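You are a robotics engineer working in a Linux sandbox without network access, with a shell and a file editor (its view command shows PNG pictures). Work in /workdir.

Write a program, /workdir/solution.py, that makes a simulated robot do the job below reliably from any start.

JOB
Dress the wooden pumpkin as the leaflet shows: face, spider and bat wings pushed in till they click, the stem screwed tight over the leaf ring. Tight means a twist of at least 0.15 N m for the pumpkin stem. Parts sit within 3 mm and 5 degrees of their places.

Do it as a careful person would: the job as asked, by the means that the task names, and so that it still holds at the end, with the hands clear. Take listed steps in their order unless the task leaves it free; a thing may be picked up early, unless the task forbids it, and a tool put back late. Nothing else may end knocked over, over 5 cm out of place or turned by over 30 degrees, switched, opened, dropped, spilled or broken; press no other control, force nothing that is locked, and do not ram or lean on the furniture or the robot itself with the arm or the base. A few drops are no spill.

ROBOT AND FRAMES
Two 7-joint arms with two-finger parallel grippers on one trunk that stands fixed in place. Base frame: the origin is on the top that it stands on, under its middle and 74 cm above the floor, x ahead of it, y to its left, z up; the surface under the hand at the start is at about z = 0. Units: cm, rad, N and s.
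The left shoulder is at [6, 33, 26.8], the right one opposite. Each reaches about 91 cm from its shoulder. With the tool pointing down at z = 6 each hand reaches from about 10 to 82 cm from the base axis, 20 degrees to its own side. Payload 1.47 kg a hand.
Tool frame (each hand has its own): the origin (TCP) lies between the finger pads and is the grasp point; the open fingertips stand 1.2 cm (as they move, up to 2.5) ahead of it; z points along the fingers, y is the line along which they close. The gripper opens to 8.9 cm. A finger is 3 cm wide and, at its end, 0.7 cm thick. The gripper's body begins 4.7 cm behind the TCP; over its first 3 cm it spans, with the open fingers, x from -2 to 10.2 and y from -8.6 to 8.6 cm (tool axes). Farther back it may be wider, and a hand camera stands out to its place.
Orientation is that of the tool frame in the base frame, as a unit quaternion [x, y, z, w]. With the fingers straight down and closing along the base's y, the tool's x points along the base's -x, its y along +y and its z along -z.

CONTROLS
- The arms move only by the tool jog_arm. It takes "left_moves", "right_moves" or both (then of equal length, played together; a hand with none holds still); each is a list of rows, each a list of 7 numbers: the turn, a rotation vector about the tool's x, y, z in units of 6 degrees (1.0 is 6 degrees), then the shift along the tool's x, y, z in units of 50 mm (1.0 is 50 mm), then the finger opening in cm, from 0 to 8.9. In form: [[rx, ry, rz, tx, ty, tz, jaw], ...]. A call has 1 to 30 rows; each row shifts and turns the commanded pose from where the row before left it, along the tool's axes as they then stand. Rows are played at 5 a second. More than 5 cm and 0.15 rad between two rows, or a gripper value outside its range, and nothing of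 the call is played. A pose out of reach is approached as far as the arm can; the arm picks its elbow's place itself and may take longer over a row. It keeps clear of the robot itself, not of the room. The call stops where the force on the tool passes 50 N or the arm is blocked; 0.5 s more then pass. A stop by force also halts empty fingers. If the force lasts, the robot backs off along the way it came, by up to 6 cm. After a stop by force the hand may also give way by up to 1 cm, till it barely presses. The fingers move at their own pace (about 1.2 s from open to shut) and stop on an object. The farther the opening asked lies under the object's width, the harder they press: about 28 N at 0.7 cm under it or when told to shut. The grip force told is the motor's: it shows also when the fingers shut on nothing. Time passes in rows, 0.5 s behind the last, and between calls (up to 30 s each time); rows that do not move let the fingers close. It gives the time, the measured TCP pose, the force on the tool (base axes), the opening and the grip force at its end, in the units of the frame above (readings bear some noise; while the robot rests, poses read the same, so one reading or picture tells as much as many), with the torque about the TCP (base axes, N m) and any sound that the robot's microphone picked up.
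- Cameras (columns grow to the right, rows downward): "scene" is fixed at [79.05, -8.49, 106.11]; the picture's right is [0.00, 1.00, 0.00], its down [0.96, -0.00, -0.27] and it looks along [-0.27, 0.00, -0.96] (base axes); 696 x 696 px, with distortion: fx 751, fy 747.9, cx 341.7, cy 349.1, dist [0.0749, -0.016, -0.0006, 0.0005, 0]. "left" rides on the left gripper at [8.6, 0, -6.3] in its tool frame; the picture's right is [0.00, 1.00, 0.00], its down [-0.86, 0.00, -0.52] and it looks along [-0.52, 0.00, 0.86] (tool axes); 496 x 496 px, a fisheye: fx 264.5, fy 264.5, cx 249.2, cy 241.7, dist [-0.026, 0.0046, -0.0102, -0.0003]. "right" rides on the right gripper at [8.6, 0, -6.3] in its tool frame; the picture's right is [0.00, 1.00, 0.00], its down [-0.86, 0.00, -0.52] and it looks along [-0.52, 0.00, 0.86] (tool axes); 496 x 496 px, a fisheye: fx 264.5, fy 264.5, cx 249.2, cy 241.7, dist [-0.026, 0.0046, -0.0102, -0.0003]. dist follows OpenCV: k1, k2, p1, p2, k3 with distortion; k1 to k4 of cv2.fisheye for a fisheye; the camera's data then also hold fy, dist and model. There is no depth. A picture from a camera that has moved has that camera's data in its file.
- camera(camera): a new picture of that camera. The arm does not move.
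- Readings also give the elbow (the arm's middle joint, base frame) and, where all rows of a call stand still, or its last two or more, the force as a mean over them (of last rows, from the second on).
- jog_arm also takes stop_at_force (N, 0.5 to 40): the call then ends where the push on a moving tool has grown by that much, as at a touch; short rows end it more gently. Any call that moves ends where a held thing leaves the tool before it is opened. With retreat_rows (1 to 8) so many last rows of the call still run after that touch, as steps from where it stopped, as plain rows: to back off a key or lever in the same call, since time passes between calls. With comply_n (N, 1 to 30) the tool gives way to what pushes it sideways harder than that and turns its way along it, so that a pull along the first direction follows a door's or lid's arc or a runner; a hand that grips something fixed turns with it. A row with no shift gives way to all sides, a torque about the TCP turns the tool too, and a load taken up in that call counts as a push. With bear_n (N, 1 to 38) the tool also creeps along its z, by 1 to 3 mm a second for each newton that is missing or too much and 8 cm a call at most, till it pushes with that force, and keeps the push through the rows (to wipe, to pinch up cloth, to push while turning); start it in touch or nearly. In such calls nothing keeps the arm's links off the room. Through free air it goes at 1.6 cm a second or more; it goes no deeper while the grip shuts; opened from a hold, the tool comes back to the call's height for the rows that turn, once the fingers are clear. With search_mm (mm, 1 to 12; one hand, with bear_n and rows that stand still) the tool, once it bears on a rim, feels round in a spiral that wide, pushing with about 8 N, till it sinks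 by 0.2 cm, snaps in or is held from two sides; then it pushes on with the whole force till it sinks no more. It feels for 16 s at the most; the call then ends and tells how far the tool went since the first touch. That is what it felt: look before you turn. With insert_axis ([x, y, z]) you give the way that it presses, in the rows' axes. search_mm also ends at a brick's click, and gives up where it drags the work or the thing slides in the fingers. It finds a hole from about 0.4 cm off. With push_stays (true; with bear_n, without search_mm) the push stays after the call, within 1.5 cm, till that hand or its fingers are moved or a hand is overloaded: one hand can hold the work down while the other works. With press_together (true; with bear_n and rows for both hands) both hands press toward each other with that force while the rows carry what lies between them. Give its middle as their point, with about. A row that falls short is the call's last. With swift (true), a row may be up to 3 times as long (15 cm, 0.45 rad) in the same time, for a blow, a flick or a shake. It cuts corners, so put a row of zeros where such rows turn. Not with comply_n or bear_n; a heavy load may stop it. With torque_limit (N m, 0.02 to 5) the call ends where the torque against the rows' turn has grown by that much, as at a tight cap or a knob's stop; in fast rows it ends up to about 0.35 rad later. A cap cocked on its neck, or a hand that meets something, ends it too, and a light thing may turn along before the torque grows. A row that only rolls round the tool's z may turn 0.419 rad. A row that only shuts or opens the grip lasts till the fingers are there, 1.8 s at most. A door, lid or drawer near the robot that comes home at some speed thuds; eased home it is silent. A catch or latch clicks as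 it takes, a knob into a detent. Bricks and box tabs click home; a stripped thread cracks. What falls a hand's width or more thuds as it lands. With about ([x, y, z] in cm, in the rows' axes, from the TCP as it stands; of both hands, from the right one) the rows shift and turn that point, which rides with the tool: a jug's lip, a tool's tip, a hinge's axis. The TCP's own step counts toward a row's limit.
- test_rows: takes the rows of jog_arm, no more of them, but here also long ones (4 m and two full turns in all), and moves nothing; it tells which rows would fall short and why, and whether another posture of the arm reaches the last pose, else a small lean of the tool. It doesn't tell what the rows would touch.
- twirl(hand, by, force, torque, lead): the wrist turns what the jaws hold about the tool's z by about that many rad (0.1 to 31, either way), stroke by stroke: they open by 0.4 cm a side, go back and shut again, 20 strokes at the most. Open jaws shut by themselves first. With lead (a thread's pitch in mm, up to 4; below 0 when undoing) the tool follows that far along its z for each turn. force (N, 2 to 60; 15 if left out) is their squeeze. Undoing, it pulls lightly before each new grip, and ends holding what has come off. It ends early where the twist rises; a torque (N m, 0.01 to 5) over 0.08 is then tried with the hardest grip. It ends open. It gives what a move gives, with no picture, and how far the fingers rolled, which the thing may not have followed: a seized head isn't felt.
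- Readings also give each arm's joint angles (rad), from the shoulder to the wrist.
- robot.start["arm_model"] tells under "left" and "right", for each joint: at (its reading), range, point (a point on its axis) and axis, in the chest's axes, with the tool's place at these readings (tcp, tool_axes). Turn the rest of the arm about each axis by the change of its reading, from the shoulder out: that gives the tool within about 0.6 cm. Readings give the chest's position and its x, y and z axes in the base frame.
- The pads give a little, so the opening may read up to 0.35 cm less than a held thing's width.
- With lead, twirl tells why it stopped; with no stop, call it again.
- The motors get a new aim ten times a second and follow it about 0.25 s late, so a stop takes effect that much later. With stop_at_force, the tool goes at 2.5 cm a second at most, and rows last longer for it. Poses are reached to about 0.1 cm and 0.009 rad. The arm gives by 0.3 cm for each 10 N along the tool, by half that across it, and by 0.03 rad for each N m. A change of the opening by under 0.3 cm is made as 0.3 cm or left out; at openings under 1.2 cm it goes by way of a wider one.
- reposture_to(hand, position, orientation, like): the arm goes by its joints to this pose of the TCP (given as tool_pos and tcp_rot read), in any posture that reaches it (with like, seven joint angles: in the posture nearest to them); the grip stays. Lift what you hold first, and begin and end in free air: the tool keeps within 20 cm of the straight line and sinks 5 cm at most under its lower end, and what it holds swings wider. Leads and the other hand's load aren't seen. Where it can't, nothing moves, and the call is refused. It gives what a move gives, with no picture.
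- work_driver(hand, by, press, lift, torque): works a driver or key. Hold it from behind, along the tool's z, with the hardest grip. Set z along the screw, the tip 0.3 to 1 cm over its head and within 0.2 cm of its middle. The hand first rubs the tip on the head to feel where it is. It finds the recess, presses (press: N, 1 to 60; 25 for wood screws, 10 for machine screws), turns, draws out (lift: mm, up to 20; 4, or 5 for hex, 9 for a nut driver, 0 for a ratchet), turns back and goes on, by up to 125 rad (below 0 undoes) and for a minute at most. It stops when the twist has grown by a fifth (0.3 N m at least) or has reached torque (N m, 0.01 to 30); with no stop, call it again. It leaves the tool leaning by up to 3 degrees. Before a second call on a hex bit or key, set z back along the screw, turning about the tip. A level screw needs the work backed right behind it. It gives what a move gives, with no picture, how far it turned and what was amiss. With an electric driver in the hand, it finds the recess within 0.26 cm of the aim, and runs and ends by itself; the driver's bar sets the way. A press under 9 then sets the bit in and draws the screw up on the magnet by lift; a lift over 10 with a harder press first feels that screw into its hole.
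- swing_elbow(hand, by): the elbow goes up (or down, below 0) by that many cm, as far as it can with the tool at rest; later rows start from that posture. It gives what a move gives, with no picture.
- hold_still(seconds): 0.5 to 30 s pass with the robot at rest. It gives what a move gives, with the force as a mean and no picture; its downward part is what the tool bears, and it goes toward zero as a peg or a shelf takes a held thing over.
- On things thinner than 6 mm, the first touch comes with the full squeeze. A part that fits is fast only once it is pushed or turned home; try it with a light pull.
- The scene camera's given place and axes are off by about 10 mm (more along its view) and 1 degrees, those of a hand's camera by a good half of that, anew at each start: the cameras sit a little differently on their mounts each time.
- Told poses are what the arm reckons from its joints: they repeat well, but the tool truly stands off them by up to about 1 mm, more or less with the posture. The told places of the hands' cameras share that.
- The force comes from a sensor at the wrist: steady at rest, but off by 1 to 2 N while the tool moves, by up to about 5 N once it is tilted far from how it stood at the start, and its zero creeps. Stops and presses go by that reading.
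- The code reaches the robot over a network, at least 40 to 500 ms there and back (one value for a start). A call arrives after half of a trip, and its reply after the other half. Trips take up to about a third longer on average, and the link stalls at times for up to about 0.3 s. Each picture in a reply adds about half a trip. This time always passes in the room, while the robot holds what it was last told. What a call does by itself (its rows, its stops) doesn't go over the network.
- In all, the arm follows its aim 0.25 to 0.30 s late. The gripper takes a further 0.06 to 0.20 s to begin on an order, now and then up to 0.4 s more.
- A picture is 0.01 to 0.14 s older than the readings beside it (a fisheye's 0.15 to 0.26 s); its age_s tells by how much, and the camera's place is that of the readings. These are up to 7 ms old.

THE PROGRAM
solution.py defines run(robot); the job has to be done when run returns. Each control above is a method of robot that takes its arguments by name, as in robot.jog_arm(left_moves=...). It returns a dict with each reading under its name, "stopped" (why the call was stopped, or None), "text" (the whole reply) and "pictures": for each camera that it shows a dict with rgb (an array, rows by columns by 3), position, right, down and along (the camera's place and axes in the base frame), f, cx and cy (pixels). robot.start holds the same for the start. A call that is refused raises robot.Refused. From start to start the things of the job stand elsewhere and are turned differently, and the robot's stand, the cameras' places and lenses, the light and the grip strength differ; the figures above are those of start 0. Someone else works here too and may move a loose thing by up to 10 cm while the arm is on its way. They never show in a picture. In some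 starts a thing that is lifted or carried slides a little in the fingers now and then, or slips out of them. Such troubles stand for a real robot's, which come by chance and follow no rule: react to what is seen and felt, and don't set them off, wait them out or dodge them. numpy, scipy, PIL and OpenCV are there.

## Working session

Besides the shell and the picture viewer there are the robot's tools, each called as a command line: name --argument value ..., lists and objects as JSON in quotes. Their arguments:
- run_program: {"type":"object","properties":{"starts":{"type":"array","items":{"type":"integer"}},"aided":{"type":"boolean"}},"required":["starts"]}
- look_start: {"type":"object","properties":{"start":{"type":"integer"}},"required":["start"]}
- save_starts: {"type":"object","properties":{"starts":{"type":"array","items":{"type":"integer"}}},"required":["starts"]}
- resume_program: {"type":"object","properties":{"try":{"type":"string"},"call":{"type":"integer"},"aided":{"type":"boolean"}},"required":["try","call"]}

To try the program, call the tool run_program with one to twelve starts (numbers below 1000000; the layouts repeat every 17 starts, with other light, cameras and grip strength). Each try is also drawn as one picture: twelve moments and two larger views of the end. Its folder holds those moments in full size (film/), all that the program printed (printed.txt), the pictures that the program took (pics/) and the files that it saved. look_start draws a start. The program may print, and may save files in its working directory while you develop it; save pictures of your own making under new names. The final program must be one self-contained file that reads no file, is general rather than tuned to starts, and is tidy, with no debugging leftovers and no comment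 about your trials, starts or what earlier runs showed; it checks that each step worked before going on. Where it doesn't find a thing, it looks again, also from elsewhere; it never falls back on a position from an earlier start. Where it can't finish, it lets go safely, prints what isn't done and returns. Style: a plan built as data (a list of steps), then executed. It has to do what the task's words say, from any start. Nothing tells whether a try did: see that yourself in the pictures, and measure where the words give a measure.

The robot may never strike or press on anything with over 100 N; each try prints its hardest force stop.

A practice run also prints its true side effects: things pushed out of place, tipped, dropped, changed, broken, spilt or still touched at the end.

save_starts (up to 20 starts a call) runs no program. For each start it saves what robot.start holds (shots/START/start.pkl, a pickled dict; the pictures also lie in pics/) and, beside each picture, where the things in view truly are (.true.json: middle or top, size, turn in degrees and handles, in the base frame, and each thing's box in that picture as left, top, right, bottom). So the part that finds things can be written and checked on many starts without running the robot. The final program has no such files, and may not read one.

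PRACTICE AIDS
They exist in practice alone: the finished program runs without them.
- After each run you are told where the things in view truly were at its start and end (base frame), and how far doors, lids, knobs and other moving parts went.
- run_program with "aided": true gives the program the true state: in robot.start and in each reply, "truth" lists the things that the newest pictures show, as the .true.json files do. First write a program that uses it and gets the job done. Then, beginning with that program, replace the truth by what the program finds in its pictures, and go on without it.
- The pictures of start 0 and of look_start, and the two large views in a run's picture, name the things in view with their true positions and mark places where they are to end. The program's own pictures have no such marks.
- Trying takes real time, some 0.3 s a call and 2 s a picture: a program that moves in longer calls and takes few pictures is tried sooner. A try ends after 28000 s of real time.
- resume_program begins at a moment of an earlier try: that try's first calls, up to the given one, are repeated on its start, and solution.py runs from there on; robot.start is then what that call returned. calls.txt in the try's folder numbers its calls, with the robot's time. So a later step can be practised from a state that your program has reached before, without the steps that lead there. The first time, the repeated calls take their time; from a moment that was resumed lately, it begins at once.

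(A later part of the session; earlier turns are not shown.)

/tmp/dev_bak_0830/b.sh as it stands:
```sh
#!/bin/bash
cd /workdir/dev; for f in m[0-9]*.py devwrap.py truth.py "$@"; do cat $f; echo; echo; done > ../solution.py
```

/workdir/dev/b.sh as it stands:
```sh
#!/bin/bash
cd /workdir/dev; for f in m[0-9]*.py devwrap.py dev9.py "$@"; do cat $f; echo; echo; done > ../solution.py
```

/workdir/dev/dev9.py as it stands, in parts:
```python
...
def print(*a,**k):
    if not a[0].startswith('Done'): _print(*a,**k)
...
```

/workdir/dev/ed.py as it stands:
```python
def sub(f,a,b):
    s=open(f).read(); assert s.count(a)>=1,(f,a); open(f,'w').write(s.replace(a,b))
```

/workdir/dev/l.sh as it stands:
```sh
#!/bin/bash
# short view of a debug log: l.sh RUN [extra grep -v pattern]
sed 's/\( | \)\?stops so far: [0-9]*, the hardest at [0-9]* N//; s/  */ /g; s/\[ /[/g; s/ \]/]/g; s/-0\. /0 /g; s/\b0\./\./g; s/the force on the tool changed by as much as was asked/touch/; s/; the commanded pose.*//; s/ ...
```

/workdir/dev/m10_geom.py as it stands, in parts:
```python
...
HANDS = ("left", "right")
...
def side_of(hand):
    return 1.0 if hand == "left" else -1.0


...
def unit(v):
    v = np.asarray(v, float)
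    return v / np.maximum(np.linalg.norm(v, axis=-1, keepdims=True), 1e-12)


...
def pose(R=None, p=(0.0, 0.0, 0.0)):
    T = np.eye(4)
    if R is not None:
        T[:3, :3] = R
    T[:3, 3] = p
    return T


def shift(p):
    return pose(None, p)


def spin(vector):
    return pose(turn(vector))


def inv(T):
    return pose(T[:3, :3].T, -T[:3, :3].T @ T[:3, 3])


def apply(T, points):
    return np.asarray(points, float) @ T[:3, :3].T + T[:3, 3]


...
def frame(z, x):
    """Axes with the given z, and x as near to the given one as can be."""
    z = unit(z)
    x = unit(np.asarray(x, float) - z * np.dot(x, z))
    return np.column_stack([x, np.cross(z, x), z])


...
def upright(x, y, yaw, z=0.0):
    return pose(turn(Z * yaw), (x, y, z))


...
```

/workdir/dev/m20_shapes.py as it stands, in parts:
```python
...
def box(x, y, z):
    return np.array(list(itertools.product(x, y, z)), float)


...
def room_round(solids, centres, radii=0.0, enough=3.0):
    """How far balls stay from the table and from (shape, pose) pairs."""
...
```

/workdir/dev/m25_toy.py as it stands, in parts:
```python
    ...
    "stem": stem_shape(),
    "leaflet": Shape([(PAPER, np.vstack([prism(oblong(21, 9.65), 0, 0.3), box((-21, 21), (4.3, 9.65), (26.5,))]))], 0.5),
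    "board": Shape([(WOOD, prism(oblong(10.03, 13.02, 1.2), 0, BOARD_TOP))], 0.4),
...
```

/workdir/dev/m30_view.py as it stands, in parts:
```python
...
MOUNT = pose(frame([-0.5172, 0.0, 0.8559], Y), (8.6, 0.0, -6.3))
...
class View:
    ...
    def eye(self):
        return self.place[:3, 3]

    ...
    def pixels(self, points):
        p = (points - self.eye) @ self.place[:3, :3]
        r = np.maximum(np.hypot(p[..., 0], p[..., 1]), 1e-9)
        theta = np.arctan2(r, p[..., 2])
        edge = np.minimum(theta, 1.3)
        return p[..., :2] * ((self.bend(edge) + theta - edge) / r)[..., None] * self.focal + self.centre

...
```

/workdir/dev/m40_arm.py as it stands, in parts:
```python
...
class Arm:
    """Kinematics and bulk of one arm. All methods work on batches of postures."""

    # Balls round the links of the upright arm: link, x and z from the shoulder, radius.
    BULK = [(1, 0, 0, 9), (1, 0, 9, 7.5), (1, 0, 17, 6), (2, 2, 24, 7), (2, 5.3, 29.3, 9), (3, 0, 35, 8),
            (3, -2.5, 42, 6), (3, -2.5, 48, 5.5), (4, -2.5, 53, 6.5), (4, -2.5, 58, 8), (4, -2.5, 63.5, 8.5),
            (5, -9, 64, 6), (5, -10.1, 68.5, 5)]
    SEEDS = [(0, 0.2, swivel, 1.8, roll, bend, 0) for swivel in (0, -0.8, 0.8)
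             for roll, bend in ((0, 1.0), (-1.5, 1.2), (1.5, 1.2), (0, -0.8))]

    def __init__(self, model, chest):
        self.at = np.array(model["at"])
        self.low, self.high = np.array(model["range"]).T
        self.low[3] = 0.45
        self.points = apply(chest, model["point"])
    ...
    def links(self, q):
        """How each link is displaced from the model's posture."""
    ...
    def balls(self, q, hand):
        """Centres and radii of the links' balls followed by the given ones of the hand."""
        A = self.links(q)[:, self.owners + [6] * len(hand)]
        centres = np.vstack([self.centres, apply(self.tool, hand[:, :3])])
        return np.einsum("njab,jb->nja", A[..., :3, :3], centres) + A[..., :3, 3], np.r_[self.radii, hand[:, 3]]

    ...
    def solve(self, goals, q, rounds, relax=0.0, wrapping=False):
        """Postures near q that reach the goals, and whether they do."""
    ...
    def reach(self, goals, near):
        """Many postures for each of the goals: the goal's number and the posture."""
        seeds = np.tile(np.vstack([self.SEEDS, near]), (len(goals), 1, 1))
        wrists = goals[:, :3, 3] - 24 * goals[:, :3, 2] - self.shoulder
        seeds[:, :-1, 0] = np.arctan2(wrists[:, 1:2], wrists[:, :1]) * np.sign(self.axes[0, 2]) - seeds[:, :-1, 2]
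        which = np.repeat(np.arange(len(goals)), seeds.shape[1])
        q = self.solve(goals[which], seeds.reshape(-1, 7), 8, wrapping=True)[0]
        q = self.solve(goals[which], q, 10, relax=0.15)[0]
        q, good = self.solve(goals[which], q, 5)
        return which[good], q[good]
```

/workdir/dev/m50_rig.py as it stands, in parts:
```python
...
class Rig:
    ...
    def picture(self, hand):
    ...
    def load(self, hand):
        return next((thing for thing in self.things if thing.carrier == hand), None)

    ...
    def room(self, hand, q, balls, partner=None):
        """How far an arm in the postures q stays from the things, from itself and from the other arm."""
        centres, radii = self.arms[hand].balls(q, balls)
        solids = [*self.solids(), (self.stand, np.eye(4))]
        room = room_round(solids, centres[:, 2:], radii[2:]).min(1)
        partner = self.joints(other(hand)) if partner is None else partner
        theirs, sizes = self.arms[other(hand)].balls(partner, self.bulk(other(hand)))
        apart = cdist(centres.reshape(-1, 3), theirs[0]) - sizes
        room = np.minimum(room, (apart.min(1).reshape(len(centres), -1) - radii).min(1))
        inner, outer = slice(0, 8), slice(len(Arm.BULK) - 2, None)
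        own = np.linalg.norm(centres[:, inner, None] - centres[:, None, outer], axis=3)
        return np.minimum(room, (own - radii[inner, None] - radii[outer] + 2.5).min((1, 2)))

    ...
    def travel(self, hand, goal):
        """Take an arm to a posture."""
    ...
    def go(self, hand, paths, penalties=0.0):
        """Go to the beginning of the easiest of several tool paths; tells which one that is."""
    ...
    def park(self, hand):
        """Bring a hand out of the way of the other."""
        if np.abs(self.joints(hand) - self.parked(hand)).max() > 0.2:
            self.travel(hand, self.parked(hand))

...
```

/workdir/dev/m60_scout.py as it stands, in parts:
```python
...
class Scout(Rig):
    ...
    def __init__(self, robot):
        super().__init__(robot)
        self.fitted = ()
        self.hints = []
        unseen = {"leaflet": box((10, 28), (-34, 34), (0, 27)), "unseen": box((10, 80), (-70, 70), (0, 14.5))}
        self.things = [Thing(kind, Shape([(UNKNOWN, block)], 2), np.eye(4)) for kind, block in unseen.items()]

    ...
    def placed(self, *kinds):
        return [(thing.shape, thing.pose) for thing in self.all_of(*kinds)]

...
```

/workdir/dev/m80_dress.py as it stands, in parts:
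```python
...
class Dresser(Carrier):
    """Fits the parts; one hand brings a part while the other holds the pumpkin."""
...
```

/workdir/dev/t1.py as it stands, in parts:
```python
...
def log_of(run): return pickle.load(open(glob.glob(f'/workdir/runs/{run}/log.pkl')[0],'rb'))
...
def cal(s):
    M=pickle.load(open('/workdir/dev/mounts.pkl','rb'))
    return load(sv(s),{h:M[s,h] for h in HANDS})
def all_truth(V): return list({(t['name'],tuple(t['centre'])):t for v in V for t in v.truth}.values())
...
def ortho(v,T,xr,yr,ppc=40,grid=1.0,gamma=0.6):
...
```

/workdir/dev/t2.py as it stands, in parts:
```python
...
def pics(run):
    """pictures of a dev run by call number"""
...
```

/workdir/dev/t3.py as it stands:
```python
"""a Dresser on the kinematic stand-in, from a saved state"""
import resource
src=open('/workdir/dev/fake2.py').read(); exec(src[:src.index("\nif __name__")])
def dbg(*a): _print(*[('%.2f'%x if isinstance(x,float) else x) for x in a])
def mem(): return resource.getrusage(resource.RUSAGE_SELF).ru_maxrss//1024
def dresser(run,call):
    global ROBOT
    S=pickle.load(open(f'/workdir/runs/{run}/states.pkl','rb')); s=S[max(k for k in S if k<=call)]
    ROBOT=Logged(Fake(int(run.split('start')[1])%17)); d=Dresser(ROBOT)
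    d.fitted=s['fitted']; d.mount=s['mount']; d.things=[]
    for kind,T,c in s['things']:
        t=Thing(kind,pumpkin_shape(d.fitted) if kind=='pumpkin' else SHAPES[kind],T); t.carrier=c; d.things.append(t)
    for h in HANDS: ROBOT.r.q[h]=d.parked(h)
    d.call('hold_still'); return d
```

View /workdir/runs/022_start23/film.png

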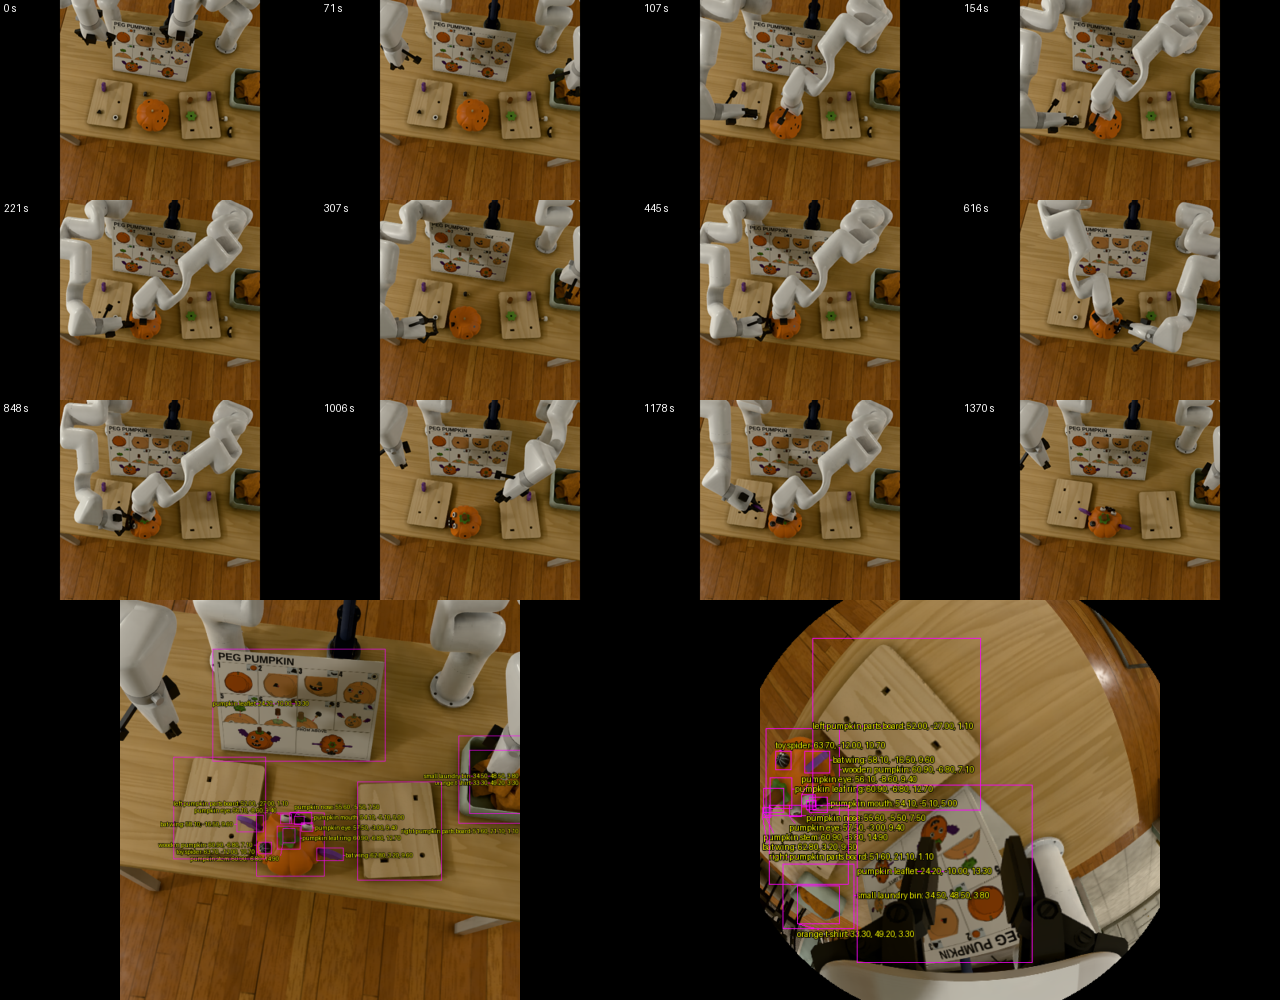

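```bash
cd /workdir/dev
cat > a54.py <<'E'
from t2 import *
rows=[]
for run in ['022_start%d'%s for s in (23,30,29,17,26,18,24,25,27)]+['021_start20']:
    L=log_of(run); st=L[0][2]
    chest = pose(np.array(st["chest axes"]).T, st["chest position"]); arms={h:Arm(st['arm_model'][h],chest) for h in HANDS}
    n=0; lf=None; moved=[]
    for name,k,r,t in L:
        if name not in('start','refused'): n+=1
        ch=False
        for t in r.get('truth') or []:
            if 'leaflet' in t['name'] and (t['centre'],t['yaw'])!=lf:
                ch=lf is not None; lf=(t['centre'],t['yaw'])
        if ch: moved.append(n)
        if 'right_joint angles' in r and lf:
            T=upright(*lf[0][:2],np.radians(lf[1]))
            for h in HANDS:
                a=arms[h]; q=np.array(r[h+'_joint angles']); F=a.links(q)[0,1]@inv(a.links(np.zeros(7))[0,1])@shift(a.shoulder)
                rows.append((int(run[-2:]),n,h=='left',ch,*apply(inv(F)@T,(21*side_of(h),4.3,26.5)),*q[:2]))
    print(run,'moved',moved[:20])
pickle.dump(np.array(rows),open('corner.pkl','wb'))
r=np.array(rows); rad=np.hypot(r[:,4],r[:,5]); 
seen=set()
for i in np.argsort(rad):
    key=(r[i,0],r[i,2],*np.round(r[i,4:7]/.8))
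    if key in seen: continue
    seen.add(key); print(r[i], '%.1f'%rad[i])
    if len(seen)>26: break
print(r[(r[:,0]==23)&(r[:,2]==0)&np.isin(r[:,1],(100,105,106,107,108,109,112,130,131))])
E
python a54.py
cat > a55.py <<'E'
from t2 import *
V,S=pics('022_start23'); T=[T for k,T,c in S[134]['things'] if k=='leaflet'][0]
c=apply(T,(-21,4.3,22)); sc=[]
for n,v in V.items():
    if n>170: continue
    u=v.pixels(c); d=(c-v.eye)@v.place[:3,2]
    if d>0 and np.linalg.norm(u-248)<215: sc.append((np.linalg.norm(u-248),n))
print(sorted(sc)[:12])
ims=[cv2.resize(V[n].rgb,(620,620)) for _,n in sorted(sc)[:1]]+[cv2.resize(cv2.imread('/workdir/runs/022_start23/pics/000_scene.png')[:330,60:390,::-1],(620,620),interpolation=cv2.INTER_CUBIC)]
cv2.imwrite('/tmp/a.png',np.hstack(ims)[...,::-1])
E
python a55.py
```

```text
022_start23 moved [108, 112, 131, 133, 135, 169, 170, 174, 175, 176, 183, 223, 228, 231, 239, 240, 242, 243, 256, 261]
022_start30 moved []
022_start29 moved []
022_start17 moved []
022_start26 moved []
022_start18 moved []
022_start24 moved [604]
022_start25 moved []
022_start27 moved []
021_start20 moved []
[ 23.   179.     0.     0.     6.31   5.24  10.1   -0.21   1.04] 8.2
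[ 23.   110.     0.     0.     7.15   4.38   9.42  -0.06   0.95] 8.4
[ 23.   170.     0.     1.     6.57   5.32   9.8   -0.21   1.  ] 8.4
[ 23.   239.     0.     1.     7.42   4.06  11.98  -0.15   1.04] 8.5
[ 23.   131.     0.     1.     7.22   4.5    9.96  -0.1    0.97] 8.5
[ 23.   236.     0.     0.     7.29   4.41  11.79  -0.19   1.04] 8.5
[ 23.   255.     0.     0.     7.85   3.57  12.01  -0.1    1.01] 8.6
[ 23.   260.     0.     0.     7.62   4.07  12.4   -0.15   1.04] 8.6
[23.   82.    0.    0.    7.15  4.92  9.2  -0.1   0.94] 8.7
[23.   96.    0.    0.    7.53  4.32  9.19 -0.05  0.91] 8.7
[ 23.   242.     0.     1.     7.72   3.97  11.98  -0.13   1.02] 8.7
[ 23.   121.     0.     0.     7.61   4.24   9.7   -0.05   0.93] 8.7
[ 23.   226.     0.     0.     7.94   5.02  10.91  -0.26   0.96] 9.4
[ 26.   570.     0.     0.     9.51   0.94  15.25   1.14   1.03] 9.6
[23.   68.    0.    0.    7.91  5.54  8.17 -0.15  0.83] 9.7
[ 30.   551.     0.     0.     9.48   2.1    5.63   0.23   0.56] 9.7
[ 30.   402.     0.     0.     9.66   1.29   5.57   0.3    0.55] 9.7
[30.   83.    0.    0.    8.92  4.15  5.41  0.04  0.58] 9.8
[ 30.   380.     0.     0.     9.84  -0.9    5.33   0.5    0.53] 9.9
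[ 30.   407.     0.     0.     9.6   -2.49   5.27   0.64   0.53] 9.9
[ 30.   108.     0.     0.     8.98   4.28   5.19   0.02   0.56] 10.0
[ 30.   553.     0.     0.     9.6   -2.64   5.19   0.65   0.53] 10.0
[ 30.   555.     0.     0.     8.93  -4.41   5.18   0.82   0.56] 10.0
[ 30.   547.     0.     0.     9.73   2.12   5.18   0.23   0.52] 10.0
[ 30.   201.     0.     0.     9.87   1.43   5.16   0.29   0.51] 10.0
[ 30.   676.     0.     0.     9.85  -1.56   5.16   0.56   0.51] 10.0
[ 30.   147.     0.     0.     9.59  -2.8    5.12   0.67   0.52] 10.0
[[ 23.   100.     0.     0.     7.53   4.32   9.19  -0.05   0.91]
 [ 23.   107.     0.     0.     7.45   4.36   9.23  -0.05   0.92]
 [ 23.   108.     0.     1.     7.28   4.59   9.22  -0.08   0.93]
 [ 23.   109.     0.     0.     7.3    4.59   9.2   -0.08   0.93]
 [ 23.   112.     0.     1.     7.5    4.29   9.76  -0.06   0.94]
 [ 23.   130.     0.     0.     7.56   4.26   9.73  -0.06   0.93]
 [ 23.   131.     0.     1.     7.22   4.5    9.96  -0.1    0.97]]
[(np.float64(60.17177081556859), 165), (np.float64(64.09725979623349), 158), (np.float64(64.1145992391762), 155)]
```

View /tmp/a.png

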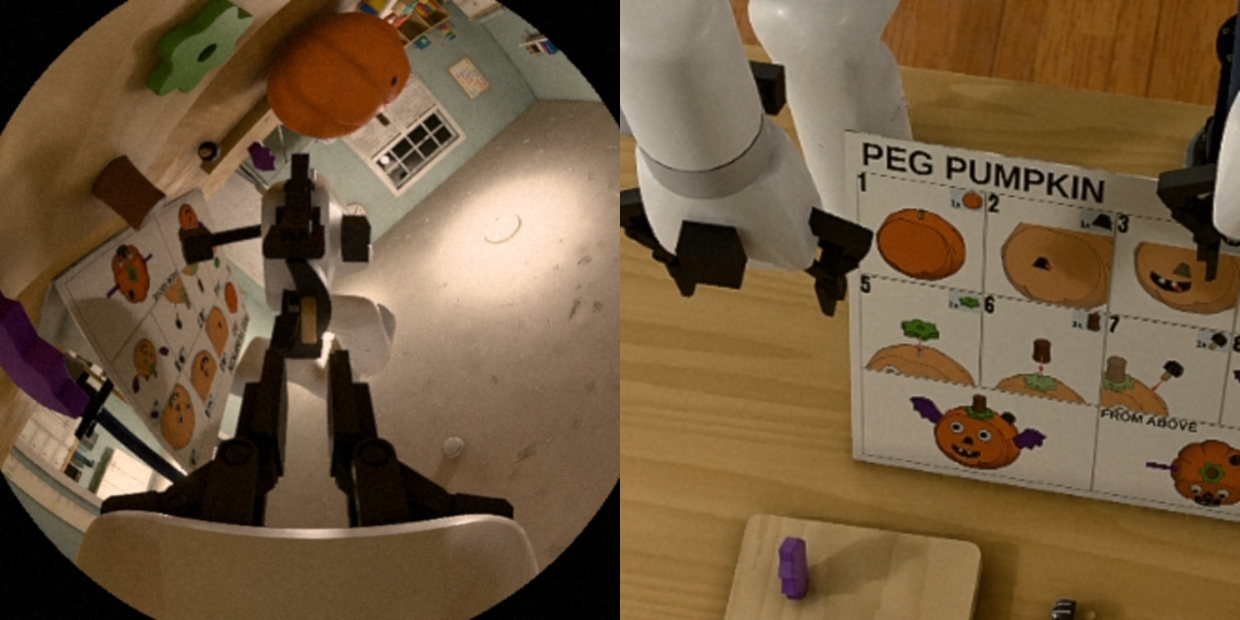

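```bash
cd /workdir/dev; python - <<'E'
from ed import sub
sub('m25_toy.py','box((-21, 21), (4.3, 9.65), (26.5,))','box((-21, 21), (4.3, 5.5), (26.5,))')
sub('m40_arm.py','''    BULK = [(1, 0, 0, 9), (1, 0, 9, 7.5), (1, 0, 17, 6), (2, 2, 24, 7), (2, 5.3, 29.3, 9), (3, 0, 35, 8),
            (3, -2.5, 42, 6), (3, -2.5, 48, 5.5), (4, -2.5, 53, 6.5), (4, -2.5, 58, 8), (4, -2.5, 63.5, 8.5),
            (5, -9, 64, 6), (5, -10.1, 68.5, 5)]''','''    BULK = [(1, 0, 0, 9), (1, 0, 8, 8.1), (1, 0, 12, 8.1), (1, 0, 17, 6.5), (2, 2, 24, 7), (2, 5.3, 29.3, 9),
            (3, 0, 35, 8), (3, -2.5, 42, 6), (3, -2.5, 48, 5.5), (4, -2.5, 53, 6.5), (4, -2.5, 58, 8),
            (4, -2.5, 63.5, 8.5), (5, -9, 64, 6), (5, -10.1, 68.5, 5)]''')
sub('m40_arm.py','''        q = self.solve(goals[which], q, 10, relax=0.15)[0]
        q, good = self.solve(goals[which], q, 5)
''','''        swung = np.abs(seeds[..., 2].ravel()) > 0.3
        which, q = np.r_[which, which[swung]], np.r_[self.solve(goals[which], q, 10, relax=0.15)[0], q[swung]]
        q, good = self.solve(goals[which], q, 5)
''')
sub('m50_rig.py','''        solids = [*self.solids(), (self.stand, np.eye(4))]
        room = room_round(solids, centres[:, 2:], radii[2:]).min(1)
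''','''        room = np.min([room_round(solids, centres[:, k:], radii[k:]).min(1)
                       for solids, k in ((self.solids(), 1), ([(self.stand, np.eye(4))], 3))], 0)
''')
sub('m50_rig.py','slice(0, 8), slice','slice(0, 9), slice')
E
W=170 ./l.sh 022_start24 'follow\|identify\|eased\|pull' | sed -n '/===== 9/,/===== 10/p'; grep -B6 -A3 'no free way' ../runs/022_start24/dbg.txt | cut -c1-170 | head -12
```

```text
[573] ===== 9 push_in right wing t 994 real 2320
[579] ways wing 4 -.5 0 99.0 15 6.1
[579] pick right -.01 -.47 fit True pass False 1.20 2.60 [. 0 -1.] lean 0 ERR [-.03 -.25 .02] tilt 0/0 yaw 103/104
[587] grasp right 1.20 1.20
[589] load wing .69 522.32 1 [.06 .05 -3.9] ERR [-.14 0 -.] tilt 4/0 yaw 104/103
[595] pumpkin .74 1242.80 3 [0 -.23 -.33] ERR [-.01 -.11 .07] yaw -65.1/-65
[597] grasp left 2.70 2.76
[603] load wing .81 599.71 1 [.04 -.04 .87] ERR [.03 .02 .09] tilt 66/69 yaw 15/15
[603] pumpkin .70 1120.66 7 [-.09 -.24 29.69] ERR [.04 -.16 -.02] yaw 134.7/135
[604] <jog_arm> the right upper arm leant on something, up to 14 N
[606] load wing .81 593.71 1 [-.01 .01 -.22] ERR [.09 -.03 .14] tilt 64/68 yaw 44/44
[606] pumpkin .67 2469.38 3 [.04 -.07 .01] ERR [.06 -.08 -.08] yaw 134.7/135
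[609] load wing .77 604.63 1 [.01 0 -.23] ERR [.12 .02 .15] tilt 64/68 yaw 45/45
[609] pumpkin .67 3810.78 3 [0 -.01 .01] ERR [.08 -.07 -.08] yaw 134.7/135
[611] <jog_arm> stopped in row 12 (right hand): touch
[611] slide .72 [-.4 -.7 -1.2]
[612] <jog_arm> the right tool went since the first touch: [-.41, .36, -.1] | stopped in row 10 (right hand): sank
[612] searched [.02 -.05 .16 -1.22 -.57 .35] [4.23 -5.33 1.66]
[617] <jog_arm> heard: snap
[623] <jog_arm> right hand out of reach, approached as far as the arm can: row 6 (row 6: the arm is stretched; short by .7 cm and .0 rad)
[624] in right wing True ERR [.14 -.01 -.] tilt 65/65 yaw 45/45
[626] <jog_arm> stopped in row 3 (left hand): the held thing left the tool
[627] ===== 10 tighten stem t 1099 real 2851
[425] stem seen 0.81 245.41 [ 0.19  0.07 -0.02] TRUE [49.2, -4.2, 14.9] -92.0 0 TRUE [49.3, -4.3, 12.7] 134.0 0 TRUE [49.2, -4.1, 7.1] 14.0 0
[427] ===== 7 push_in spider t 764 real 1733
[431] identify spider
[433] identify spider spider 3.44/0.77 89 spider 1.07/0.52 103 spider 0.55/0.50 123 spider 0.00/0.27 104 spider 0.00/0.33 89
[433] ways spider 0 99.0 0 99.0 14 10.4
[433] pick left 11.07 10.39 fit False pass False 2.58 3.98 [-1.  0.  0.] lean 6 ERR [ 0.03  0.07 -0.05] tilt 90/90 yaw 97/99
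[435] SETBACK the left arm finds no free way attempt push_in fetch pick_up go travel route
[440] identify spider
[442] identify spider spider 3.16/0.75 89 spider 1.52/0.57 103 spider 0.47/0.51 123 spider 0.08/0.40 89 spider 0.01/0.36 103
[442] ways spider 0 99.0 0 99.0 14 10.4
```

```bash
cd /workdir/dev; grep -H 'passed\|blocked\|out of reach\|REFUSED\|leant\|thud\|crack' ../runs/022_start{17,18,21,22,24,25,26,27,28,30}/dbg.txt | sed 's/.*022_start//; s/.dbg.txt//' | cut -c1-200
cat > a56.py <<'E'
exec(open('t3.py').read())
for run,ns in (('022_start24',(602,604,607,611)),('022_start23',(100,108,131,169,226,239)),('022_start30',(551,402,83)),('022_start26',(570,))):
    d=dresser(run,ns[0]); L=pickle.load(open(f'/workdir/runs/{run}/log.pkl','rb')); n=0
    for name,k,r,t in L:
        if name not in('start','refused'): n+=1
        if 'right_joint angles' in r: last=r
        if n in ns:
            for h in HANDS:
                c,rad=d.arms[h].balls(np.array(last[h+'_joint angles']),np.zeros((0,4)))
                room=room_round(d.placed('leaflet'),c[0,1:],rad[1:])
                if room.min()<3: _print(run,n,h,last[h+'_joint angles'],room[:7])
    del L
E
python a56.py
```

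```text
17:[108] REFUSED reposture_to it found no way there; nothing moved
17:[124] REFUSED reposture_to it found no way there; nothing moved
17:[124] REFUSED reposture_to it found no way there; nothing moved
24:[290]    <jog_arm> the right tool went since the first touch: [-0.34, 1.01, -0.61] | stopped in row 10 (left hand): the force on the tool passed its limit at 50 N (the readings are from after the s
24:[604]    <jog_arm> the right upper arm leant on something, up to 14 N
24:[623]    <jog_arm> right hand out of reach, approached as far as the arm can: row 6 (row 6: the arm is stretched; short by 0.7 cm and 0.0 rad)
28:[319]    <reposture_to> the right upper arm leant on something, up to 12 N
022_start24 604 right [-0.065, 1.428, 0.199, 0.386, 0.716, 2.131, -2.164] [1.13 1.42 3.   3.   3.   3.   3.  ]
022_start24 607 right [-0.091, 1.26, 0.255, 0.723, 0.635, 1.986, -2.244] [1.83 1.68 3.   3.   3.   3.   3.  ]
022_start24 611 right [-0.087, 1.187, 0.251, 0.883, 0.639, 1.904, -2.292] [2.23 2.18 3.   3.   3.   3.   3.  ]Traceback (most recent call last):
  File "/workdir/dev/a56.py", line 3, in <module>
    d=dresser(run,ns[0]); L=pickle.load(open(f'/workdir/runs/{run}/log.pkl','rb')); n=0
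  File "<string>", line 12, in dresser
KeyError: 'unseen'
```

```bash
cd /workdir/dev; sed -i "s/    for kind,T,c in s\['things'\]:\$/    for kind,T,c in [x for x in s['things'] if x[0]!='unseen']:/" t3.py
cat > a57.py <<'E'
from t2 import *
run='022_start24'
V,S=pics(run); st=log_of(run)[0][2]
chest = pose(np.array(st["chest axes"]).T, st["chest position"]); arms={h:Arm(st['arm_model'][h],chest) for h in HANDS}
out=[]
for link,zc in ((1,12),(3,38)):
  cand=[]
  for n,v in V.items():
    for h in HANDS:
        a=arms[h]; q=np.array(v.last[h+'_joint angles']); F=a.links(q)[0,link]@inv(a.links(np.zeros(7))[0,link])@shift(a.shoulder)
        c=apply(F,(0,0,zc)); w=unit(v.eye-c)@F[:3,:3]
        if (c-v.eye)@v.place[:3,2]>0 and np.linalg.norm(v.pixels(c)-248)<215: cand.append((abs(w[1]),n,h,F,np.linalg.norm(v.eye-c),w))
  cand.sort(key=first); print([(round(c[0],2),c[1],c[2],int(c[4])) for c in cand[:30]])
  used=[]
  for c in cand:
    if any(abs(c[1]-u)<15 for u in used): continue
    used.append(c[1]); F=c[3]; T=F@pose(np.array([[0,0,1],[1,0,0],[0,1,0.]]))
    out.append(ortho(V[c[1]],T,(-20,20),(zc-22,zc+18),ppc=10,grid=5))
    if len(used)==3: break
cv2.imwrite('/tmp/a.png',np.vstack([np.hstack(out[:3]),np.hstack(out[-3:])])[...,::-1])
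E
python a57.py
```

```text
[(np.float64(0.05), 392, 'left', 76), (np.float64(0.05), 398, 'left', 76), (np.float64(0.16), 536, 'left', 82), (np.float64(0.19), 503, 'right', 71), (np.float64(0.19), 418, 'left', 76), (np.float64(0.19), 513, 'right', 72), (np.float64(0.2), 500, 'right', 72), (np.float64(0.22), 306, 'left', 71), (np.float64(0.23), 492, 'right', 78), (np.float64(0.23), 497, 'right', 77), (np.float64(0.23), 286, 'left', 73), (np.float64(0.24), 283, 'left', 74), (np.float64(0.24), 651, 'left', 75), (np.float64(0.24), 325, 'left', 75), (np.float64(0.25), 353, 'left', 76), (np.float64(0.25), 356, 'left', 76), (np.float64(0.25), 359, 'left', 76), (np.float64(0.26), 247, 'right', 74), (np.float64(0.26), 655, 'left', 75), (np.float64(0.26), 276, 'left', 77), (np.float64(0.26), 549, 'left', 79), (np.float64(0.27), 252, 'right', 74), (np.float64(0.27), 280, 'left', 76), (np.float64(0.27), 546, 'left', 81), (np.float64(0.28), 244, 'right', 77), (np.float64(0.29), 570, 'left', 84), (np.float64(0.34), 543, 'left', 82), (np.float64(0.39), 462, 'right', 76), (np.float64(0.41), 469, 'right', 77), (np.float64(0.41), 459, 'right', 77)]
[(np.float64(0.11), 549, 'left', 67), (np.float64(0.12), 546, 'left', 68), (np.float64(0.13), 283, 'left', 62), (np.float64(0.13), 325, 'left', 63), (np.float64(0.14), 570, 'left', 71), (np.float64(0.16), 276, 'left', 66), (np.float64(0.17), 280, 'left', 63), (np.float64(0.18), 247, 'right', 63), (np.float64(0.21), 543, 'left', 69), (np.float64(0.21), 244, 'right', 66), (np.float64(0.22), 252, 'right', 65), (np.float64(0.51), 263, 'left', 60), (np.float64(0.51), 152, 'left', 59), (np.float64(0.53), 149, 'left', 61), (np.float64(0.54), 260, 'left', 63), (np.float64(0.56), 486, 'left', 63), (np.float64(0.59), 268, 'left', 61), (np.float64(0.6),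 479, 'left', 58), (np.float64(0.6), 157, 'left', 59), (np.float64(0.68), 476, 'left', 60), (np.float64(0.7), 271, 'left', 80), (np.float64(0.73), 255, 'right', 79), (np.float64(0.73), 160, 'left', 79), (np.float64(0.84), 158, 'right', 51)]
```

View /tmp/a.png

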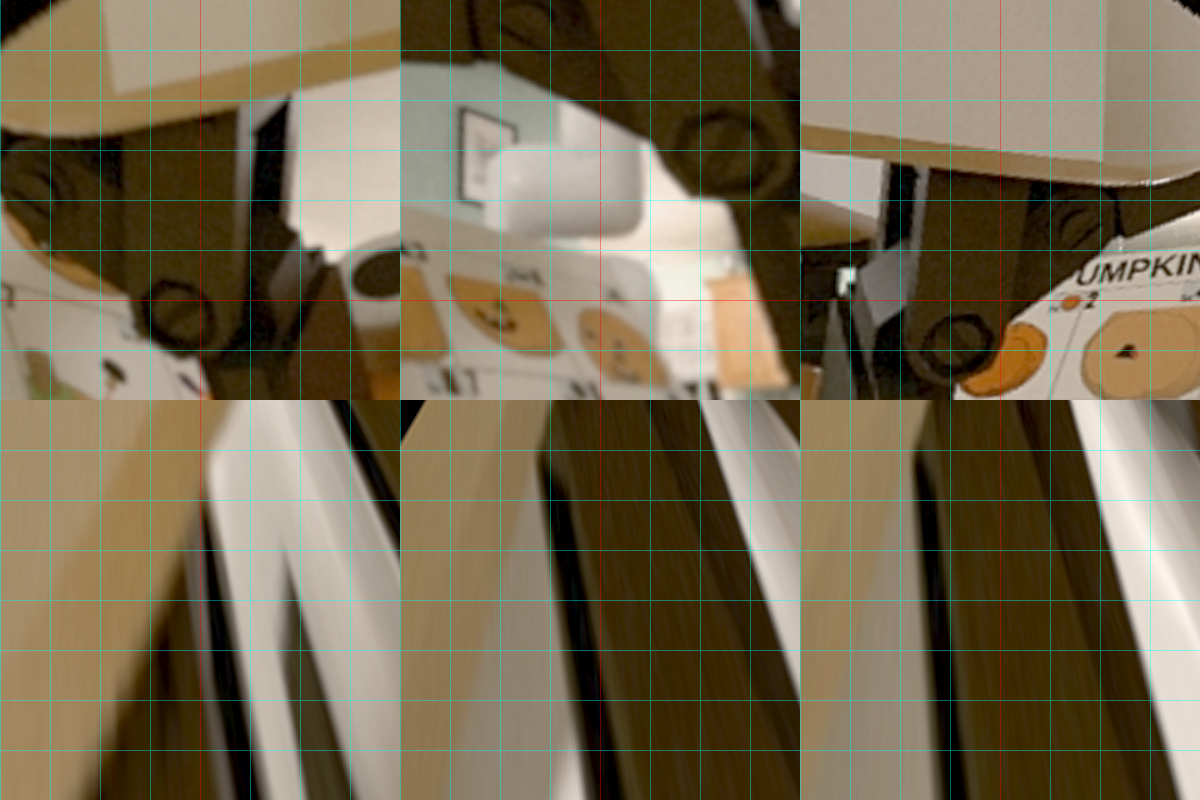

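```bash
cd /workdir/dev; cat > e30.py <<'E'
def _run(robot):
    d=Dresser(robot)
    for h in HANDS: d.park(h)
    for z in (42,78):
        eye=np.array([42,-3,z]); way=unit(np.array([6,-33,z])-eye)
        tools=[pose(frame(way,np.cross(way,Z)*s),eye)@spin(Z*r)@spin(X*-0.35)@inv(MOUNT) for s in (1,-1) for r in (0,1.57)]
        d.go('left',[[T] for T in tools])
        for j1 in (0.695,-0.09,-0.876):
            d.travel('right',np.array([j1,0,0,3.0,0,0.6,0]))
            d.picture('left')
E
./b.sh e30.py; python - <<'E'
import pickle
s=pickle.load(open('/workdir/shots/0/start.pkl','rb')); print(s['arm_model']['right']['range'])
E
```

```text
[[-3.05433, 3.05433], [-2.02458, 2.05949], [-3.05433, 3.05433], [-0.05236, 3.15905], [-3.05433, 3.05433], [-1.65806, 3.10669], [-3.05433, 3.05433]]
```

```bash
cd /workdir/dev; sed -i 's/\[j1,0,0,3.0,0,0.6,0\]/[j1,0,0,0.46,0,0.3,0]/' e30.py; ./b.sh e30.py; python fake.py 3 | tail
```

```text
real 0 s, in calls 0 s, pictures 0
[3] Traceback (most recent call last):
  File "<string>", line 2222, in run
  File "<string>", line 2233, in _run
  File "<string>", line 1390, in go
  File "<string>", line 1374, in travel
  File "<string>", line 1366, in route
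Setback: the left arm finds no free way
```

run_program --starts '[20]' --aided true

```text
start 20: the program ran to its end; ended at 0 s after 0 calls; force stops 0; side effects: none; picture: runs/023_start20/film.png
truly, at the start (base frame, cm): wooden pumpkin middle [53.9, 1.4, 7.1], turned -172.0 degrees; pumpkin leaf ring middle [53.0, 18.5, 2.7], turned 90.0 degrees; pumpkin nose middle [66.5, -32.0, 0.9], turned -13.0 degrees; pumpkin mouth middle [60.5, 18.5, 2.1], turned 90.0 degrees; pumpkin eye middle [57.2, -15.6, 1.5], turned 116.0 degrees; pumpkin eye middle [49.1, 39.3, 1.5], turned 135.0 degrees; pumpkin stem middle [44.5, 18.5, 4.0], turned 90.0 degrees; toy spider middle [59.0, -27.1, 2.4], turned 102.0 degrees; bat wing middle [43.9, -36.3, 4.9], turned 91.0 degrees; bat wing middle [43.1, 28.5, 4.9], turned 90.0 degrees; pumpkin leaflet middle [22.6, 3.9, 13.3], turned 85.0 degrees; left pumpkin parts board middle [51.2, -31.7, 1.1], turned 91.0 degrees; right pumpkin parts board middle [52.0, 23.0, 1.1], turned 90.0 degrees
truly, at the end (base frame, cm): wooden pumpkin middle [53.9, 1.4, 7.1], turned -172.0 degrees; pumpkin leaf ring middle [53.0, 18.5, 2.7], turned 90.0 degrees; pumpkin nose middle [66.5, -32.0, 0.9], turned -13.0 degrees; pumpkin mouth middle [60.5, 18.5, 2.1], turned 90.0 degrees; pumpkin eye middle [57.2, -15.6, 1.5], turned 116.0 degrees; pumpkin eye middle [49.1, 39.3, 1.5], turned 135.0 degrees; pumpkin stem middle [44.5, 18.5, 4.0], turned 90.0 degrees; toy spider middle [59.0, -27.1, 2.4], turned 102.0 degrees; bat wing middle [43.9, -36.3, 4.9], turned 91.0 degrees; bat wing middle [43.1, 28.5, 4.9], turned 90.0 degrees; pumpkin leaflet middle [22.6, 3.9, 13.3], turned 85.0 degrees; left pumpkin parts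 board middle [51.2, -31.7, 1.1], turned 91.0 degrees; right pumpkin parts board middle [52.0, 23.0, 1.1], turned 90.0 degrees
Traceback (most recent call last):
  File "solution.py", line 2222, in run
    try: _run(robot)
         ~~~~^^^^^^^
  File "solution.py", line 2229, in _run
    for h in HANDS: d.park(h)
                    ~~~~~~^^^
  File "solution.py", line 1437, in park
    self.travel(hand, self.parked(hand))
    ~~~~~~~~~~~^^^^^^^^^^^^^^^^^^^^^^^^^
  File "solution.py", line 1374, in travel
    for q in self.route(hand, goal, attempt):
             ~~~~~~~~~~^^^^^^^^^^^^^^^^^^^^^
  File "solution.py", line 1366, in route
    raise Setback(f"the {hand} arm finds no free way")
<run_path>.Setback: the left arm finds no free way

real 0 s, in calls 0 s, pictures 0
```

```bash
cd /workdir/dev; python - <<'E'
from ed import sub
sub('m60_scout.py','''        unseen = {"leaflet": box((10, 28), (-34, 34), (0, 27)), "unseen": box((10, 80), (-70, 70), (0, 14.5))}
''','''        unseen = {"leaflet": np.vstack([box((10,), (-18, 18), (0, 27)), box((19, 28), (-32, 32), (0, 27))]),
                  "unseen": box((10, 80), (-70, 70), (0, 14.5))}
''')
E
sed -i 's/for z in (42,78)/for z in (42,60)/; s/np.array(\[6,-33,z\])/np.array([6,-33,2*z-42])/' e30.py; ./b.sh e30.py; python fake.py 3 | tail
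```

```text
real 2 s, in calls 0 s, pictures 6
```

run_program --starts '[20]' --aided true

```text
start 20: the program ran to its end; ended at 26 s after 17 calls; force stops 0; side effects: none; picture: runs/024_start20/film.png
truly, at the start (base frame, cm): wooden pumpkin middle [53.9, 1.4, 7.1], turned -172.0 degrees; pumpkin leaf ring middle [53.0, 18.5, 2.7], turned 90.0 degrees; pumpkin nose middle [66.5, -32.0, 0.9], turned -13.0 degrees; pumpkin mouth middle [60.5, 18.5, 2.1], turned 90.0 degrees; pumpkin eye middle [57.2, -15.6, 1.5], turned 116.0 degrees; pumpkin eye middle [49.1, 39.3, 1.5], turned 135.0 degrees; pumpkin stem middle [44.5, 18.5, 4.0], turned 90.0 degrees; toy spider middle [59.0, -27.1, 2.4], turned 102.0 degrees; bat wing middle [43.9, -36.3, 4.9], turned 91.0 degrees; bat wing middle [43.1, 28.5, 4.9], turned 90.0 degrees; pumpkin leaflet middle [22.6, 3.9, 13.3], turned 85.0 degrees; left pumpkin parts board middle [51.2, -31.7, 1.1], turned 91.0 degrees; right pumpkin parts board middle [52.0, 23.0, 1.1], turned 90.0 degrees
truly, at the end (base frame, cm): wooden pumpkin middle [53.9, 1.4, 7.1], turned -172.0 degrees; pumpkin leaf ring middle [53.0, 18.5, 2.7], turned 90.0 degrees; pumpkin nose middle [66.5, -32.0, 0.9], turned -13.0 degrees; pumpkin mouth middle [60.5, 18.5, 2.1], turned 90.0 degrees; pumpkin eye middle [57.2, -15.6, 1.5], turned 116.0 degrees; pumpkin eye middle [49.1, 39.3, 1.5], turned 135.0 degrees; pumpkin stem middle [44.5, 18.5, 4.0], turned 90.0 degrees; toy spider middle [59.0, -27.1, 2.4], turned 102.0 degrees; bat wing middle [43.9, -36.3, 4.9], turned 91.0 degrees; bat wing middle [43.1, 28.5, 4.9], turned 90.0 degrees
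real 27 s, in calls 24 s, pictures 6
```

```bash
cd /workdir/dev; cat > a58.py <<'E'
from t2 import *
M=pickle.load(open('mounts.pkl','rb')); V=load('024_start20',{h:M[20,h] for h in HANDS}); st=log_of('024_start20')[0][2]
chest = pose(np.array(st["chest axes"]).T, st["chest position"]); a=Arm(st['arm_model']['right'],chest)
out=[]
for i,v in enumerate(V):
    link,zc=((1,15),(3,50))[i>2]
    q=np.array(v.last['right_joint angles']); F=a.links(q)[0,link]@inv(a.links(np.zeros(7))[0,link])@shift(a.shoulder)
    T=F@spin(Z*(i%3)*np.pi/4)@pose(np.array([[0,0,1],[1,0,0],[0,1,0.]]))
    im=ortho(v,T,(-20,20),(zc-25,zc+25),ppc=10,grid=5,gamma=1); c,r=a.balls(q,np.zeros((0,4))); c=apply(inv(T),c[0]); e=apply(inv(T),v.eye); print(e)
    for p,rr in zip(c,r):
        k=e[2]/(e[2]-p[2]); p=e+(p-e)*k; cv2.circle(im,(int((p[0]+20)*10),int((zc+25-p[1])*10)),int(rr*k*10),(255,0,255),1)
    out.append(im)
cv2.imwrite('/tmp/a.png',np.vstack([np.hstack(out[:3]),np.hstack(out[-3:])])[...,::-1])
E
python a58.py
```

```text
[ 5.17 16.17 47.  ]
[-13.49  14.99  45.71]
[-30.38  15.29  36.59]
[ 0.39 52.   41.12]
[ 3.78 46.19 44.2 ]
[-0.22 31.25 47.99]
```

View /tmp/a.png

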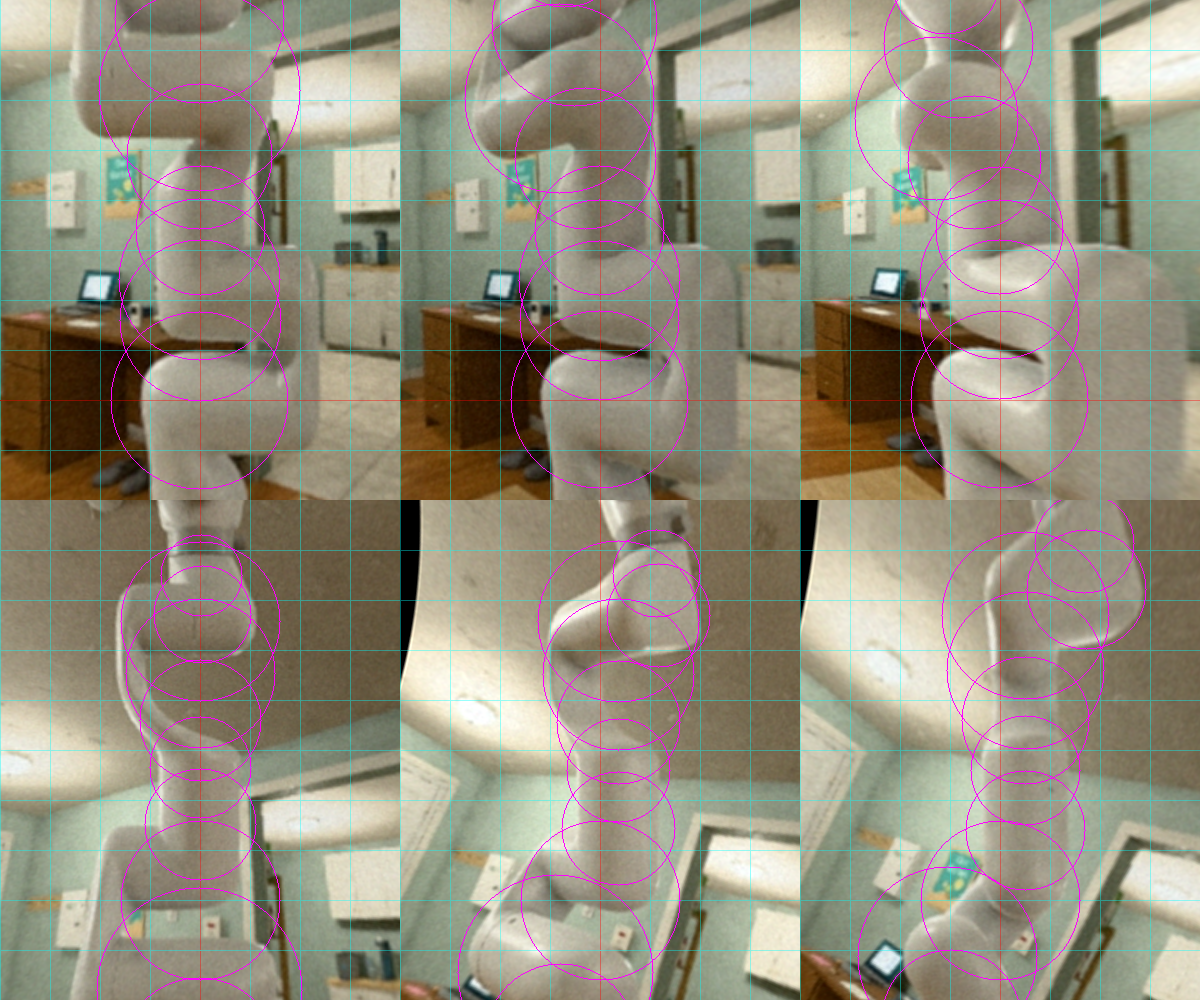

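```bash
cd /workdir/dev
cat > a59.py <<'E'
from t2 import *
ims=[]
for s in (23,30,19):
    V=cal(s); t=[t for t in all_truth(V) if 'leaflet' in t['name']][0]; T=upright(*t['centre'][:2],np.radians(t['yaw'])); print(t)
    sc=[]
    for v in V:
        e=apply(inv(T),v.eye); c=apply(T,(21*np.sign(e[0]),5,20))
        if (c-v.eye)@v.place[:3,2]>0 and np.linalg.norm(v.pixels(c)-248)<235: sc.append((-abs(e[0]),v,c))
    sc.sort(key=first); print([round(x[0]) for x in sc])
    for _,v,c in sc[:1]:
        im=cv2.resize(v.rgb,None,fx=3,fy=3,interpolation=cv2.INTER_CUBIC)
        for p in np.vstack([box((-21,21),(4.3,9.65),(26.5,)),box((-21,21),(-9.65,9.65),(0,))]): cv2.circle(im,tuple((v.pixels(apply(T,p))*3+1).astype(int)),4,(255,0,255),-1)
        u=(v.pixels(c-6*Z)*3).astype(int); ims.append(cv2.resize(cv2.getRectSubPix(im,(600,600),tuple(map(float,u))),(420,420)))
cv2.imwrite('/tmp/a.png',np.hstack(ims)[...,::-1])
E
python a59.py
```

```text
{'name': 'pumpkin leaflet', 'centre': [23.1, -8.4, 13.3], 'size': [42.0, 19.3, 26.5], 'yaw': 88.0, 'tilt': 0, 'foot_top_z': [0.0, 26.5]}
[-43, -24, -24]
{'name': 'pumpkin leaflet', 'centre': [20.2, -7.4, 13.3], 'size': [42.0, 19.3, 26.5], 'yaw': 91.0, 'tilt': 0, 'foot_top_z': [0.0, 26.5]}
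[-40, -27, -21]
{'name': 'pumpkin leaflet', 'centre': [23.3, 0.7, 13.3], 'size': [42.0, 19.3, 26.5], 'yaw': 83.0, 'tilt': 0, 'foot_top_z': [0.0, 26.5]}
[-38, -29, -18, -11]
```

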